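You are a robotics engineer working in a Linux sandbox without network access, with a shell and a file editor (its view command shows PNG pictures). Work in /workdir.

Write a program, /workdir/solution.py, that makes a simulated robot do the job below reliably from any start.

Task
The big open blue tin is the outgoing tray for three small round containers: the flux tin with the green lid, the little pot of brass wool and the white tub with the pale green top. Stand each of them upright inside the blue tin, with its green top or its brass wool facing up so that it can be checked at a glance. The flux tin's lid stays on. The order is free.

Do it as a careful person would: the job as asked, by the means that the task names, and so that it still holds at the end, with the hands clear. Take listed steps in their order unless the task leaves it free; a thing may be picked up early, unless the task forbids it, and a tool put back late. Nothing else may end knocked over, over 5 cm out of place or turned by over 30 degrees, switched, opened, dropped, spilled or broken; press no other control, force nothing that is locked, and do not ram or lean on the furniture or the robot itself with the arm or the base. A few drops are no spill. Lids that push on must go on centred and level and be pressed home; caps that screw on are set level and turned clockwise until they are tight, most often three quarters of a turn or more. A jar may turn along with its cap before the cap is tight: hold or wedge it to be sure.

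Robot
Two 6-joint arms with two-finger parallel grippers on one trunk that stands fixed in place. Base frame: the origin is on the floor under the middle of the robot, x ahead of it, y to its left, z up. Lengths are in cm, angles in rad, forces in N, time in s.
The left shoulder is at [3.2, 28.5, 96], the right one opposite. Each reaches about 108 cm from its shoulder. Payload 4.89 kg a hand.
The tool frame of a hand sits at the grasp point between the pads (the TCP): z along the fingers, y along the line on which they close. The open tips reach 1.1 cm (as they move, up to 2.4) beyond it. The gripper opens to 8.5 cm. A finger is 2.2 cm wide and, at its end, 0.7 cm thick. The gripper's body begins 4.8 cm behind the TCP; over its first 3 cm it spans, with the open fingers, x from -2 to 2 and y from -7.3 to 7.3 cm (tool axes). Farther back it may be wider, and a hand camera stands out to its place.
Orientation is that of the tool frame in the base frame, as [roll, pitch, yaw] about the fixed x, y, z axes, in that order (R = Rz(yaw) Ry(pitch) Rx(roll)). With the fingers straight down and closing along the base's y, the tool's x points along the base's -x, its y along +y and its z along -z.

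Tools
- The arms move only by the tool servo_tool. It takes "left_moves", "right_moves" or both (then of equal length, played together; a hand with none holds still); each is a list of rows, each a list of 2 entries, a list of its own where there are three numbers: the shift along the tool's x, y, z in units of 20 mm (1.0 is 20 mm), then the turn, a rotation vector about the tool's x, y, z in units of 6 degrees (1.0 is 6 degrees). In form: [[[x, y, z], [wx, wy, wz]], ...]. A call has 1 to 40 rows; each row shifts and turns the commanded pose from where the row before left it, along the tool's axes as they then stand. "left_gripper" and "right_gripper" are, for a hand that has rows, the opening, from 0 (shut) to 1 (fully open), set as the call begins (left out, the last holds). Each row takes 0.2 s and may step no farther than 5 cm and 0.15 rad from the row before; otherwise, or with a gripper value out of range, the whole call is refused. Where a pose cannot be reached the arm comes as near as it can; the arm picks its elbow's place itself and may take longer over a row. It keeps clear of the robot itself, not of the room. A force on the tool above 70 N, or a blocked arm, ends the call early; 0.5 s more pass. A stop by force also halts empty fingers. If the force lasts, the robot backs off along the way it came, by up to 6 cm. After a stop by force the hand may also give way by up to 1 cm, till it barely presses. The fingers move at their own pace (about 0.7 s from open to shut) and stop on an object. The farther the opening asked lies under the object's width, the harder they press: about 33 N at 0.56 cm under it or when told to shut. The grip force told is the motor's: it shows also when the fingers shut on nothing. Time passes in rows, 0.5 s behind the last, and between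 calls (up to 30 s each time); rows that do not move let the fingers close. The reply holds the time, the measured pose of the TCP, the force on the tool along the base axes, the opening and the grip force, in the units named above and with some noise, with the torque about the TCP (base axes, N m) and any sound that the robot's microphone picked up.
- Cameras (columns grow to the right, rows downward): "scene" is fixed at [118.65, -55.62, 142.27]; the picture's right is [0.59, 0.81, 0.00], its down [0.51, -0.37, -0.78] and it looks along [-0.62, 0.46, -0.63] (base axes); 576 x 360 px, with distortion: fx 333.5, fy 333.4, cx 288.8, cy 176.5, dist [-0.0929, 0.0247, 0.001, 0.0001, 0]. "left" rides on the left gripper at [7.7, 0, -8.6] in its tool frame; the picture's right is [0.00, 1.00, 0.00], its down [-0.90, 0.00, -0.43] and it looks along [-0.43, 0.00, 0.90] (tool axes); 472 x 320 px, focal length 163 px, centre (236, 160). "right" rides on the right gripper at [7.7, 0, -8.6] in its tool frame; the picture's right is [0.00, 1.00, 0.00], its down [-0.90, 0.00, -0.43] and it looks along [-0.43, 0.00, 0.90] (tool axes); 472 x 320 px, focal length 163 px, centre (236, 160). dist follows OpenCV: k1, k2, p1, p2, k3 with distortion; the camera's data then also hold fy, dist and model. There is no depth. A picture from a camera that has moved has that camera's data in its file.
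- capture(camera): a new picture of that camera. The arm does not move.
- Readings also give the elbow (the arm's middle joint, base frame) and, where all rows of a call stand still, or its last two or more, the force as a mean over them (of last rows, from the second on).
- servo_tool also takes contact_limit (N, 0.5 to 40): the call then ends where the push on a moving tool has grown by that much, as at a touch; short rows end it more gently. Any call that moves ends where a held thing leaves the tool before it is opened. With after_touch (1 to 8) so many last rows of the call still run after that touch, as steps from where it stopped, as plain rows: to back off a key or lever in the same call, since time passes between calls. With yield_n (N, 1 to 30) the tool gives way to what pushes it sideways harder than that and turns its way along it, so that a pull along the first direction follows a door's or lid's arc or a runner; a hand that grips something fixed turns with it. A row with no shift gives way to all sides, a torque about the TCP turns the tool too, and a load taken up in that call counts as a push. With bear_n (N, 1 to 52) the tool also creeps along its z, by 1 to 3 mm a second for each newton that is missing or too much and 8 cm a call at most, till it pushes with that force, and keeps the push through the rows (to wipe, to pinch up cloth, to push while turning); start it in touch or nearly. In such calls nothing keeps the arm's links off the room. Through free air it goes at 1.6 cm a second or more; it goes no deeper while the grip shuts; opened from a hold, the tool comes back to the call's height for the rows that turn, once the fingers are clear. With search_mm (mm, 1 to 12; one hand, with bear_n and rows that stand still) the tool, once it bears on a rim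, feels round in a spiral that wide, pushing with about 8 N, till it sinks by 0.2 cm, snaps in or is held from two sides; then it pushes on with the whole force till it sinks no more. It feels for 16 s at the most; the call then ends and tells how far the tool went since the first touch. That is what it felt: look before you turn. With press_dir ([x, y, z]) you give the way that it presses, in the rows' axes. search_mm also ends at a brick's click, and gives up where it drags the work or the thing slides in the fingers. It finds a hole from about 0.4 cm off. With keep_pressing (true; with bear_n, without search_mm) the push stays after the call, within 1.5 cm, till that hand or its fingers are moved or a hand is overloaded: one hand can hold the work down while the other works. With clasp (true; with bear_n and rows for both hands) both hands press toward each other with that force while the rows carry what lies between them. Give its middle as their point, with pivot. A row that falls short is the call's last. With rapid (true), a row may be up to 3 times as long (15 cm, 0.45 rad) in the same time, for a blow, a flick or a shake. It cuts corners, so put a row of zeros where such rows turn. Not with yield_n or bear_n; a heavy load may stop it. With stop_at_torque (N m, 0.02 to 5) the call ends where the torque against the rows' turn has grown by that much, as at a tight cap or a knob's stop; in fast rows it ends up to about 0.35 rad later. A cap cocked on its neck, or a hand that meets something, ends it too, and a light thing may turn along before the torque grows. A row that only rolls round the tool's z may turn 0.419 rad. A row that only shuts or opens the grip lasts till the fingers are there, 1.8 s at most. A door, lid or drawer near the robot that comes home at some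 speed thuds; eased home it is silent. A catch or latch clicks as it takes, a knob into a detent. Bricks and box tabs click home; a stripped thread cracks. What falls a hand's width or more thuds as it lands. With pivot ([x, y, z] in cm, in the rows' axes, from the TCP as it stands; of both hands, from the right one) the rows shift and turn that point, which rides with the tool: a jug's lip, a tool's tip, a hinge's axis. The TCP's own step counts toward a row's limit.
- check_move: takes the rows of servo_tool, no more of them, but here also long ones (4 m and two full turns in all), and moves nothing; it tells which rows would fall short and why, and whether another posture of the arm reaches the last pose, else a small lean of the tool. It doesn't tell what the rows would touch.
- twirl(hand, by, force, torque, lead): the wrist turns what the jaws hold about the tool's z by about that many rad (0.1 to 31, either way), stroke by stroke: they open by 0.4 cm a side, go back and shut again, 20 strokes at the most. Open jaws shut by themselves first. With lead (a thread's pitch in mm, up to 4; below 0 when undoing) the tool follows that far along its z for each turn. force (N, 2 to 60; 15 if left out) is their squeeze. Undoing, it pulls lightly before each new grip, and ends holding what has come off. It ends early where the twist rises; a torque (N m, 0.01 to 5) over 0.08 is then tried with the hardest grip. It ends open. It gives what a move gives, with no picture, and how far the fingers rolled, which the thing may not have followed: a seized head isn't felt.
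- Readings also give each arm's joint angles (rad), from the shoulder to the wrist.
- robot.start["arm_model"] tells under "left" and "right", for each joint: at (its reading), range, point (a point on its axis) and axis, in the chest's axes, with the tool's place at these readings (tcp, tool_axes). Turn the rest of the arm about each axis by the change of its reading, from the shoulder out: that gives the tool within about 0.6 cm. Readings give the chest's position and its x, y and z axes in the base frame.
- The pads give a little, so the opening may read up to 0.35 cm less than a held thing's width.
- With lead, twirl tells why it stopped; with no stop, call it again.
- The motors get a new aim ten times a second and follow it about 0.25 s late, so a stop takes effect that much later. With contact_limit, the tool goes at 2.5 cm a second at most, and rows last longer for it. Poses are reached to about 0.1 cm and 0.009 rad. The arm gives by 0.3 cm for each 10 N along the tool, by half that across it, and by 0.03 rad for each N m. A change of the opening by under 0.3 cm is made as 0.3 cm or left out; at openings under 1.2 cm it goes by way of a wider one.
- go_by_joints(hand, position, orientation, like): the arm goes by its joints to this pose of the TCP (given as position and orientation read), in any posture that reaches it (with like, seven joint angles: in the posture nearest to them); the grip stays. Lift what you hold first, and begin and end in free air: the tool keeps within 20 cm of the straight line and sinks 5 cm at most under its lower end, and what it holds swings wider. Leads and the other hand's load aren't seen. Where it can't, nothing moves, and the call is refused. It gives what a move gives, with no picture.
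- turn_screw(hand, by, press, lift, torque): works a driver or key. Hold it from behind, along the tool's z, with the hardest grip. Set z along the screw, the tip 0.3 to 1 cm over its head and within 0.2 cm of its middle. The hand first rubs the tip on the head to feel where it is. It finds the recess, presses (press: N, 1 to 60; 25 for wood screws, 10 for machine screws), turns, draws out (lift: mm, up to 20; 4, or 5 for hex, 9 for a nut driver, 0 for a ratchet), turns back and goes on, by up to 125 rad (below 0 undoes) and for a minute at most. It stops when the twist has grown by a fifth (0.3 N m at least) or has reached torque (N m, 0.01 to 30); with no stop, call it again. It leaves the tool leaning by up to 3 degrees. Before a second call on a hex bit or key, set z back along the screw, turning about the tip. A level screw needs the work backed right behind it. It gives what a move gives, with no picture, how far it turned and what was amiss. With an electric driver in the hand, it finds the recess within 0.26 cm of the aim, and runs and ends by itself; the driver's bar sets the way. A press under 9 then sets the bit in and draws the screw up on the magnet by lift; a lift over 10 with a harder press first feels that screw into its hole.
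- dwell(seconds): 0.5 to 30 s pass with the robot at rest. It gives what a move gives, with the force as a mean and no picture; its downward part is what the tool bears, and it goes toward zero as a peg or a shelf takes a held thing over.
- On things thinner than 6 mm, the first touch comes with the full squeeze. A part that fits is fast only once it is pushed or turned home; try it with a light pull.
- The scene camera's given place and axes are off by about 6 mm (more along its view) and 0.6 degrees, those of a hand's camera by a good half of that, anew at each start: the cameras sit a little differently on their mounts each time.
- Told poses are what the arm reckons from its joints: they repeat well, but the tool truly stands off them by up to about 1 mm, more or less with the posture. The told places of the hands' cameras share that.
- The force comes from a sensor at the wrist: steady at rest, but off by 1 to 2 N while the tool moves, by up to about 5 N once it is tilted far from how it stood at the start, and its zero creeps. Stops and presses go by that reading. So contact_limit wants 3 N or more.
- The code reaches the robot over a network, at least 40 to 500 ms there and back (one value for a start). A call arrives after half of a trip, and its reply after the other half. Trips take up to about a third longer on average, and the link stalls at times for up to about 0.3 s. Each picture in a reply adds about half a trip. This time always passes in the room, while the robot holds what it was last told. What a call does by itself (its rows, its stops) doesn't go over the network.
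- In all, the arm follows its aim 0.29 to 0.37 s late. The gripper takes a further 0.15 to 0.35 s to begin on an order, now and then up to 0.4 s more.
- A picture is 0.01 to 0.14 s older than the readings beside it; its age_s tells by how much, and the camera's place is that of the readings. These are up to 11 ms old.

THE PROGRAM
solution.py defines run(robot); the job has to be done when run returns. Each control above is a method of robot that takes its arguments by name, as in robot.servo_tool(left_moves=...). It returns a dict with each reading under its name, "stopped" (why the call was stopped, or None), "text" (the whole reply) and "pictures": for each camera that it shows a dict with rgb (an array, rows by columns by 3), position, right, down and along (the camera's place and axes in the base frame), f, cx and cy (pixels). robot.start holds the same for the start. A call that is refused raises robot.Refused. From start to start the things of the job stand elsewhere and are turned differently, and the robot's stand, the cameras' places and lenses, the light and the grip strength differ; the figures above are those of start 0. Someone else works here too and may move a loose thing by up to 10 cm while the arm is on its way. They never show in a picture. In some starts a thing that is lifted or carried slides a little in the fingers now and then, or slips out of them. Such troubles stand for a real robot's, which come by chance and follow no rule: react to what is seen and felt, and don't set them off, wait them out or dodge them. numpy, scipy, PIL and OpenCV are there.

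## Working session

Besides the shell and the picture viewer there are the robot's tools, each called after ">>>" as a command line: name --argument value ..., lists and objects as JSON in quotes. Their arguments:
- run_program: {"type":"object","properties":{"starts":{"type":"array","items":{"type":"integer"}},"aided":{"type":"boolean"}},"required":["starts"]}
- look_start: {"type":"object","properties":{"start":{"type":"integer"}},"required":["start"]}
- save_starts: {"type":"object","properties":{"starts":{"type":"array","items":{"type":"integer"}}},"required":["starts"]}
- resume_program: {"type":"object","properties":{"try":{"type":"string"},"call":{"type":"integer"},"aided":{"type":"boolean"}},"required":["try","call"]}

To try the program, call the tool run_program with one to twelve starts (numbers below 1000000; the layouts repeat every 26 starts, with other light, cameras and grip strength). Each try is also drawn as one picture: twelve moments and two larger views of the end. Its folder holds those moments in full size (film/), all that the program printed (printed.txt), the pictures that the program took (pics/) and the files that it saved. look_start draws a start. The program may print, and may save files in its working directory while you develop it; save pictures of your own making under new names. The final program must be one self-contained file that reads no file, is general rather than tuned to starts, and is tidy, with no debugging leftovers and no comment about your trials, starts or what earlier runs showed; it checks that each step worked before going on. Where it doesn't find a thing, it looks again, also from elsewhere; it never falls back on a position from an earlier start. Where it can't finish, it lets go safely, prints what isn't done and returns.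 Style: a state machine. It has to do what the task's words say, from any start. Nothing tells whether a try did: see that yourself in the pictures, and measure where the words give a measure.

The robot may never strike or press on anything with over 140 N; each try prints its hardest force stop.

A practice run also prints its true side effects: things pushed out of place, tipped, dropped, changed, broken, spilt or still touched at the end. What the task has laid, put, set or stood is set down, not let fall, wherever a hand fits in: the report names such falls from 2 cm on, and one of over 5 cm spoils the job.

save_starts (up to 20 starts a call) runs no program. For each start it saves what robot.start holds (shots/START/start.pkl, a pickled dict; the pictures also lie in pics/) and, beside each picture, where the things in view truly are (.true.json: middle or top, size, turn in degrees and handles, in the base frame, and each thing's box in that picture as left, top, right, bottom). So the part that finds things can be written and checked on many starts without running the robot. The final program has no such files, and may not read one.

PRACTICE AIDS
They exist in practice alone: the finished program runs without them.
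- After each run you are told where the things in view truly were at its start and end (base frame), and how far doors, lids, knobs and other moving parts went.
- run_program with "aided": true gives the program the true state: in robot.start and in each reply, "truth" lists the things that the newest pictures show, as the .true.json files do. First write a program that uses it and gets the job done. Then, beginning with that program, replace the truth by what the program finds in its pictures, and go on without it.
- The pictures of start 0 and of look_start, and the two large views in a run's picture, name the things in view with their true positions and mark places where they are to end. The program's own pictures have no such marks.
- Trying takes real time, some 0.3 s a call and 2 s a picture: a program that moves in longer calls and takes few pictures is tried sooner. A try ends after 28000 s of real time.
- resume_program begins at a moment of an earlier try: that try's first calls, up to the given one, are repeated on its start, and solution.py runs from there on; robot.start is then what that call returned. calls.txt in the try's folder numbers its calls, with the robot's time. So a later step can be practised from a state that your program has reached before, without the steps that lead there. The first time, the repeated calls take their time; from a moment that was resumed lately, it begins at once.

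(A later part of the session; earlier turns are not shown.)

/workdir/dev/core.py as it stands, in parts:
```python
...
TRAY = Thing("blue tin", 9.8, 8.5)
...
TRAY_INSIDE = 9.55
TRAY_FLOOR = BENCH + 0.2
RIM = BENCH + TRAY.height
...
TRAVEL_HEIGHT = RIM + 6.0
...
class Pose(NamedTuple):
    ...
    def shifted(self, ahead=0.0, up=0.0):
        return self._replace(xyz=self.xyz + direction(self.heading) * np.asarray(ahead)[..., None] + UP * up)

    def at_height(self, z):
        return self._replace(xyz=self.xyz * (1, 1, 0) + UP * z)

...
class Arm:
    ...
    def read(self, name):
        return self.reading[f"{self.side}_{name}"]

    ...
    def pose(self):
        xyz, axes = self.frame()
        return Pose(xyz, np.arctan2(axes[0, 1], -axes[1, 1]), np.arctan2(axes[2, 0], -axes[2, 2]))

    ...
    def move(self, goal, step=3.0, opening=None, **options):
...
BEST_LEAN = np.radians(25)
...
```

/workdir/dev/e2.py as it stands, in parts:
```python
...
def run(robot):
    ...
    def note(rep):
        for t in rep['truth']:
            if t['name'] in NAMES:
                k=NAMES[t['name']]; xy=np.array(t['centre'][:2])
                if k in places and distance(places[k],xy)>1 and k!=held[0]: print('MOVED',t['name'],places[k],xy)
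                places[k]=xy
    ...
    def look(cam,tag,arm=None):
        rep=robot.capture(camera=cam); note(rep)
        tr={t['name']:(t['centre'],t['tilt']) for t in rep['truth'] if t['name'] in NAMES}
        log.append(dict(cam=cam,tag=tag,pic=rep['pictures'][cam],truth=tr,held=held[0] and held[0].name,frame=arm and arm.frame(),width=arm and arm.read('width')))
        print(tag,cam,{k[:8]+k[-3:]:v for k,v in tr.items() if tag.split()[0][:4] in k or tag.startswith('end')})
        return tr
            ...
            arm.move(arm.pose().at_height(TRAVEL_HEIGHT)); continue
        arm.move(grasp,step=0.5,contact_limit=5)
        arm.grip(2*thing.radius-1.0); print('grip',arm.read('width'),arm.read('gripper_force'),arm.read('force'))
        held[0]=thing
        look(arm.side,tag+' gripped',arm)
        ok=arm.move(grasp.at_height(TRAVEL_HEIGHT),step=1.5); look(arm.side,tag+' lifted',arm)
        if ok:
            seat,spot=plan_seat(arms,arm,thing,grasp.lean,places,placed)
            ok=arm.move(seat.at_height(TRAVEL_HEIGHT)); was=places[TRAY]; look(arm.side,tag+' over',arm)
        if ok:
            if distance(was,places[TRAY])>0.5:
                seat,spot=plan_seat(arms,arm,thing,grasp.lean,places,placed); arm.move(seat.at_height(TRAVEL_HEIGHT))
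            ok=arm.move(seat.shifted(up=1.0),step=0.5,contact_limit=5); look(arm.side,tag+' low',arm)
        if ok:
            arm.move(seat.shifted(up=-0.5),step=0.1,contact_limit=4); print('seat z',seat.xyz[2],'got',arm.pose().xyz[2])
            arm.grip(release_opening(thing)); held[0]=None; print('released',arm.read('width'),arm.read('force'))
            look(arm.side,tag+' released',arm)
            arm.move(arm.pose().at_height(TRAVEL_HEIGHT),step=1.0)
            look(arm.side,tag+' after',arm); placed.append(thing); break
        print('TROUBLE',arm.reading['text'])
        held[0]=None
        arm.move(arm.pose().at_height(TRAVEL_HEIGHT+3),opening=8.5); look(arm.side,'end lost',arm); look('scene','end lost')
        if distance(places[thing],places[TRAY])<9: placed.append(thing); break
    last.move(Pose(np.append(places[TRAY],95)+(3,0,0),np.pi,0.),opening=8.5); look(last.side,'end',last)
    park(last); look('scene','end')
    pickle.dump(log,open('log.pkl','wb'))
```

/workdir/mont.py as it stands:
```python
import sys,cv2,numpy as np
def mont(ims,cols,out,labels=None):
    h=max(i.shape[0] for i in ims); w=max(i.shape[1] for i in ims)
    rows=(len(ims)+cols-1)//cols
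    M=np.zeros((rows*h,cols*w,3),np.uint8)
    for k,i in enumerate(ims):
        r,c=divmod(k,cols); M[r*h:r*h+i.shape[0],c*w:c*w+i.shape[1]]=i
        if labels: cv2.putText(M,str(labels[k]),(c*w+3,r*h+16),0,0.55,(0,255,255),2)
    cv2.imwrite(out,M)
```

View /workdir/runs/004_start11/film.png

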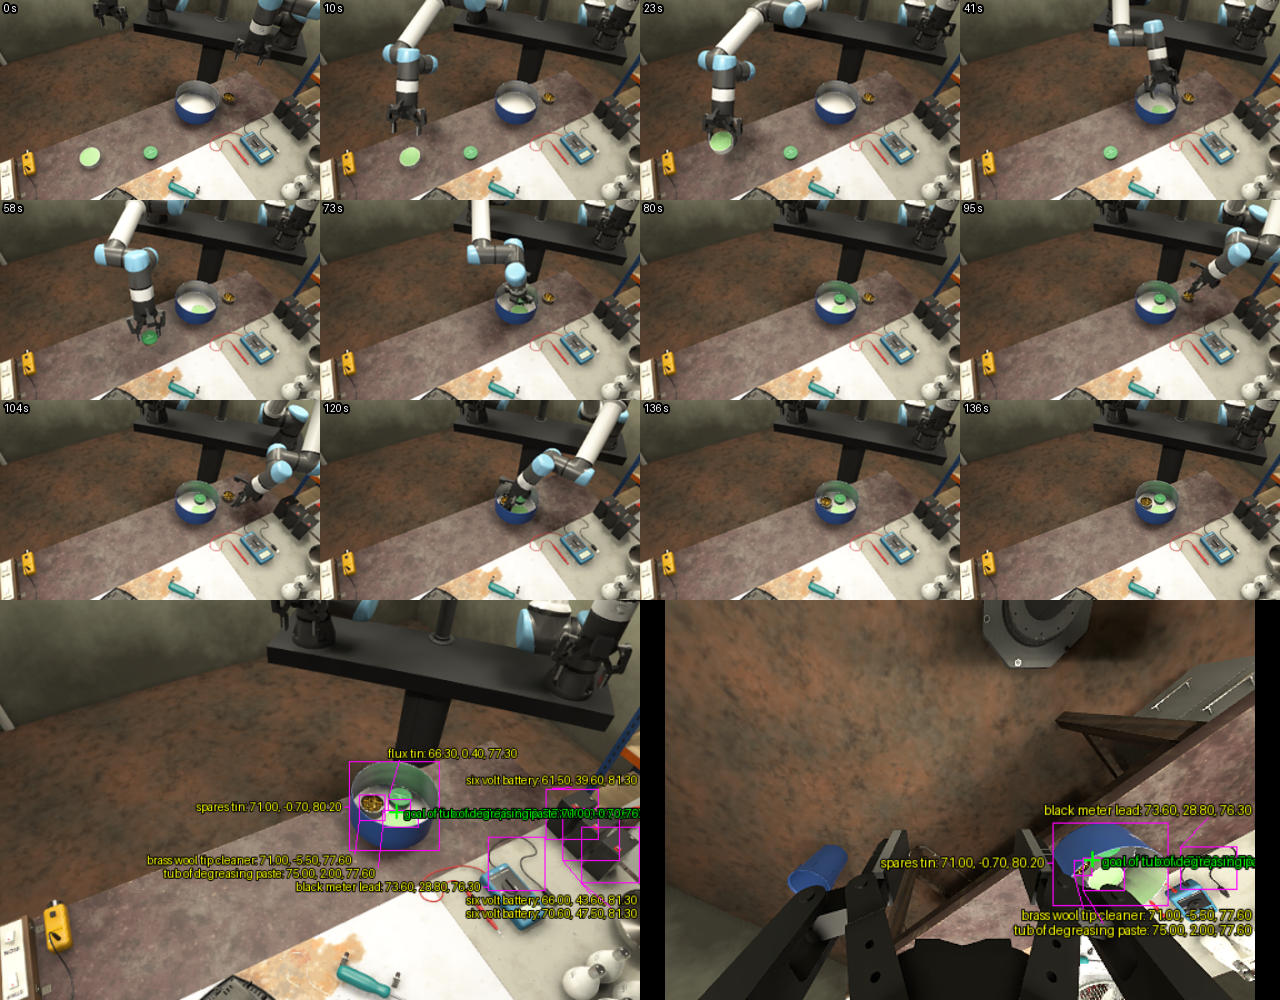

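```bash
cd /workdir; grep -B6 -A28 TROUBLE runs/004_start11/printed.txt | grep -v right_ | cut -c1-330; python3 -c "
from mont import *
import pickle
L=pickle.load(open('runs/004_start11/log.pkl','rb'))
L=[l for l in L if l['cam']!='scene' and not any(w in l['tag'] for w in ('released','low'))][:24]
mont([cv2.resize(l['pic']['rgb'][...,::-1],None,fx=.8,fy=.8,interpolation=cv2.INTER_AREA) for l in L],4,'v/a.png',[l['tag'] for l in L])
"
```

```text
brass ready left {'brass woner': ([61.1, 13.7, 77.2], 0)}
  left t=91.0 goal [61.23 14.05 78.51] h250 l25 err [-0.09 -0.04 -0.04] -0.0 -0.2 F [-0.9, 0.1, -0.3] w 8.52 gf 0.1 slack 31.3 q4 1.815 q7 1.279 stop None []
grip 6.12 26.4 [-1.4, 0.4, 0.6]
brass gripped left {'brass woner': ([61.0, 13.7, 77.2], 0)}
  left t=94.8 goal [61.23 14.05 90.5 ] h250 l25 err [-0.05 -0.02 -4.94] -0.0 -0.0 F [-0.6, 0.0, -1.0] w 5.25 gf 0.0 slack 28.6 q4 1.773 q7 1.279 stop stopped in row 6 (left hand): the held thing left the tool; the commanded pose is now the measured one []
brass lifted left {'brass woner': ([60.1, 13.5, 77.2], 0)}
TROUBLE time: 94.8
left_position: [61.18, 14.03, 85.56]
left_orientation: [3.14, -0.436, -1.92]
left_force: [-0.6, 0.0, -1.0]
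left_wrist_torque: [-0.05, -0.05, -0.05]
left_width: 5.25
left_gripper_force: 0.0
left_joint angles: [0.084, 0.485, 0.0, 1.773, 2.135, 1.152, 1.279]
left_elbow: [25.68, 39.6, 133.59]
left joints allow a turn about the tool's z of: [4.189, -1.745]
chest position: [0.01, -0.01, 95.99]
chest axes: [[1.0, 0.0, 0.0], [0.0, 1.0, 0.0], [0.0, 0.0, 1.0]]
stopped in row 6 (left hand): the held thing left the tool; the commanded pose is now the measured one
  left t=96.4 goal [61.18 14.03 93.5 ] h-110 l25 err [ 0.01  0.04 -0.07] 0.1 0.0 F [-0.3, 0.5, -0.7] w 8.52 gf 0.0 slack 27.5 q4 1.691 q7 1.279 stop None []
end lost left {'flux tintin': ([66.3, 0.4, 77.3], 0), 'spares ttin': ([71.0, -0.7, 80.2], 0), 'brass woner': ([60.1, 13.5, 77.2], 0), 'tub of dste': ([75.0, 2.0, 77.6], 0), 'flux tinlid': ([66.3, 0.4, 78.0], 0)}
end lost scene {'flux tintin': ([66.3, 0.4, 77.3], 0), 'spares ttin': ([71.0, -0.7, 80.2], 0), 'brass woner': ([60.1, 13.5, 77.2], 0), 'tub of dste': ([75.0, 2.0, 77.6], 0), 'flux tinlid': ([66.3, 0.4, 78.0], 0)}
plan brass left Pose(xyz=array([60.22913395, 13.85479261, 78.50968519]), heading=np.float64(4.363323129985824), lean=np.float64(0.4363323129985824)) 3.071689514149826
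  left t=98.1 goal [61.6  17.61 90.5 ] h250 l25 err [ 0.07 -0.07  0.07] -0.0 0.0 F [-0.6, -0.2, -0.2] w 8.52 gf 0.1 slack 29.0 q4 1.742 q7 1.213 stop None []
brass hover left {'brass woner': ([60.1, 13.5, 77.2], 0)}
  left t=104.1 goal [61.6  17.61 78.51] h250 l25 err [ 0.05  0.03 -0.17] 0.0 -0.1 F [-0.5, -0.1, -0.5] w 8.52 gf 0.2 slack 31.8 q4 1.833 q7 1.213 stop None []
brass ready left {'brass woner': ([60.1, 13.5, 77.2], 0)}
```

View /workdir/v/a.png

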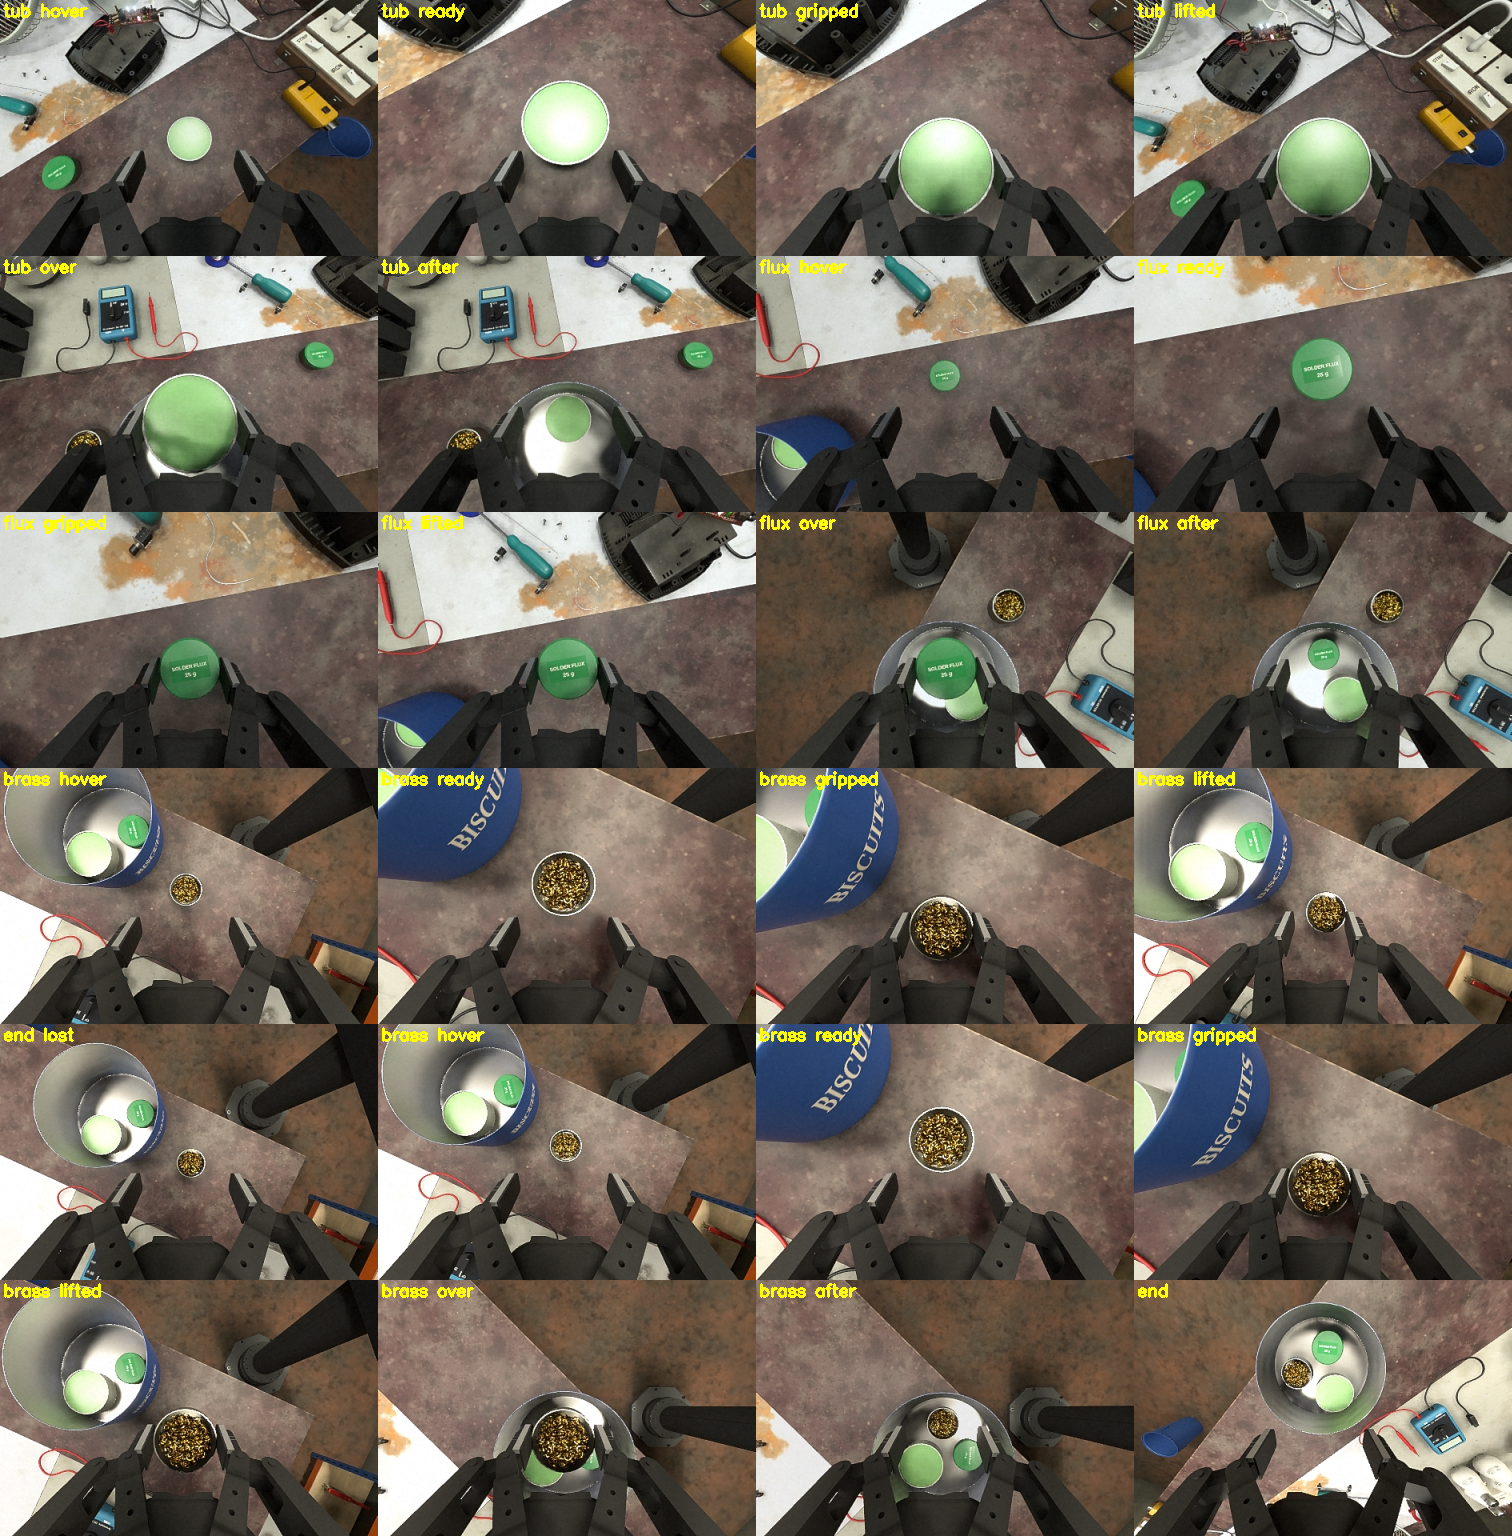

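```bash
cd /workdir; sed -i 's/^TRAY_FLOOR = BENCH + 0.2/TRAY_FLOOR = BENCH + 0.4/' dev/core.py
python3 - <<'E'
s=open('/workdir/dev/e2.py').read()
s=s.replace("import pickle\n","import pickle,builtins\n_T=open('trace.txt','w')\ndef print(*a):\n    builtins.print(*a,file=_T,flush=True)\n    if a and str(a[0]) in ('MOVED','no plan','LOST'): builtins.print(*a)\n")
s=s.replace("""            ok=arm.move(seat.at_height(TRAVEL_HEIGHT)); was=places[TRAY]; look(arm.side,tag+' over',arm)
""","""            was=places[TRAY]
            ok=arm.move(seat.at_height(TRAVEL_HEIGHT).shifted(ahead=-11-17*np.tan(grasp.lean-BEST_LEAN))); look(arm.side,tag+' tray',arm)
        if ok:
            ok=arm.move(seat.at_height(TRAVEL_HEIGHT)); look(arm.side,tag+' over',arm)
""")
s=s.replace("print('TROUBLE',arm.reading['text'])","print('LOST',tag,arm.reading['stopped'],arm.pose().xyz)")
s=s.replace("print('MOVED',t['name'],places[k],xy)","print('MOVED',t['name'],places[k],xy,[(a.reading['time'],a.pose().xyz) for a in arms])")
s=s.replace("; look(arm.side,tag+' low',arm)","").replace("            look(arm.side,tag+' released',arm)\n","")
s=s.replace("look(arm.side,tag+' after',arm); placed","arm.move(arm.pose().at_height(TRAVEL_HEIGHT+3).shifted(ahead=-11-17*np.tan(grasp.lean-BEST_LEAN)),opening=8.5); look(arm.side,tag+' after',arm); placed")
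s=s.replace("look(arm.side,'end lost',arm); look('scene','end lost')","print('LOST',look(arm.side,'end lost',arm)); look('scene','end lost')")
open('/workdir/dev/e2.py','w').write(s)
E
cat dev/core.py dev/e2.py > solution.py
```

```text
(no output)
```

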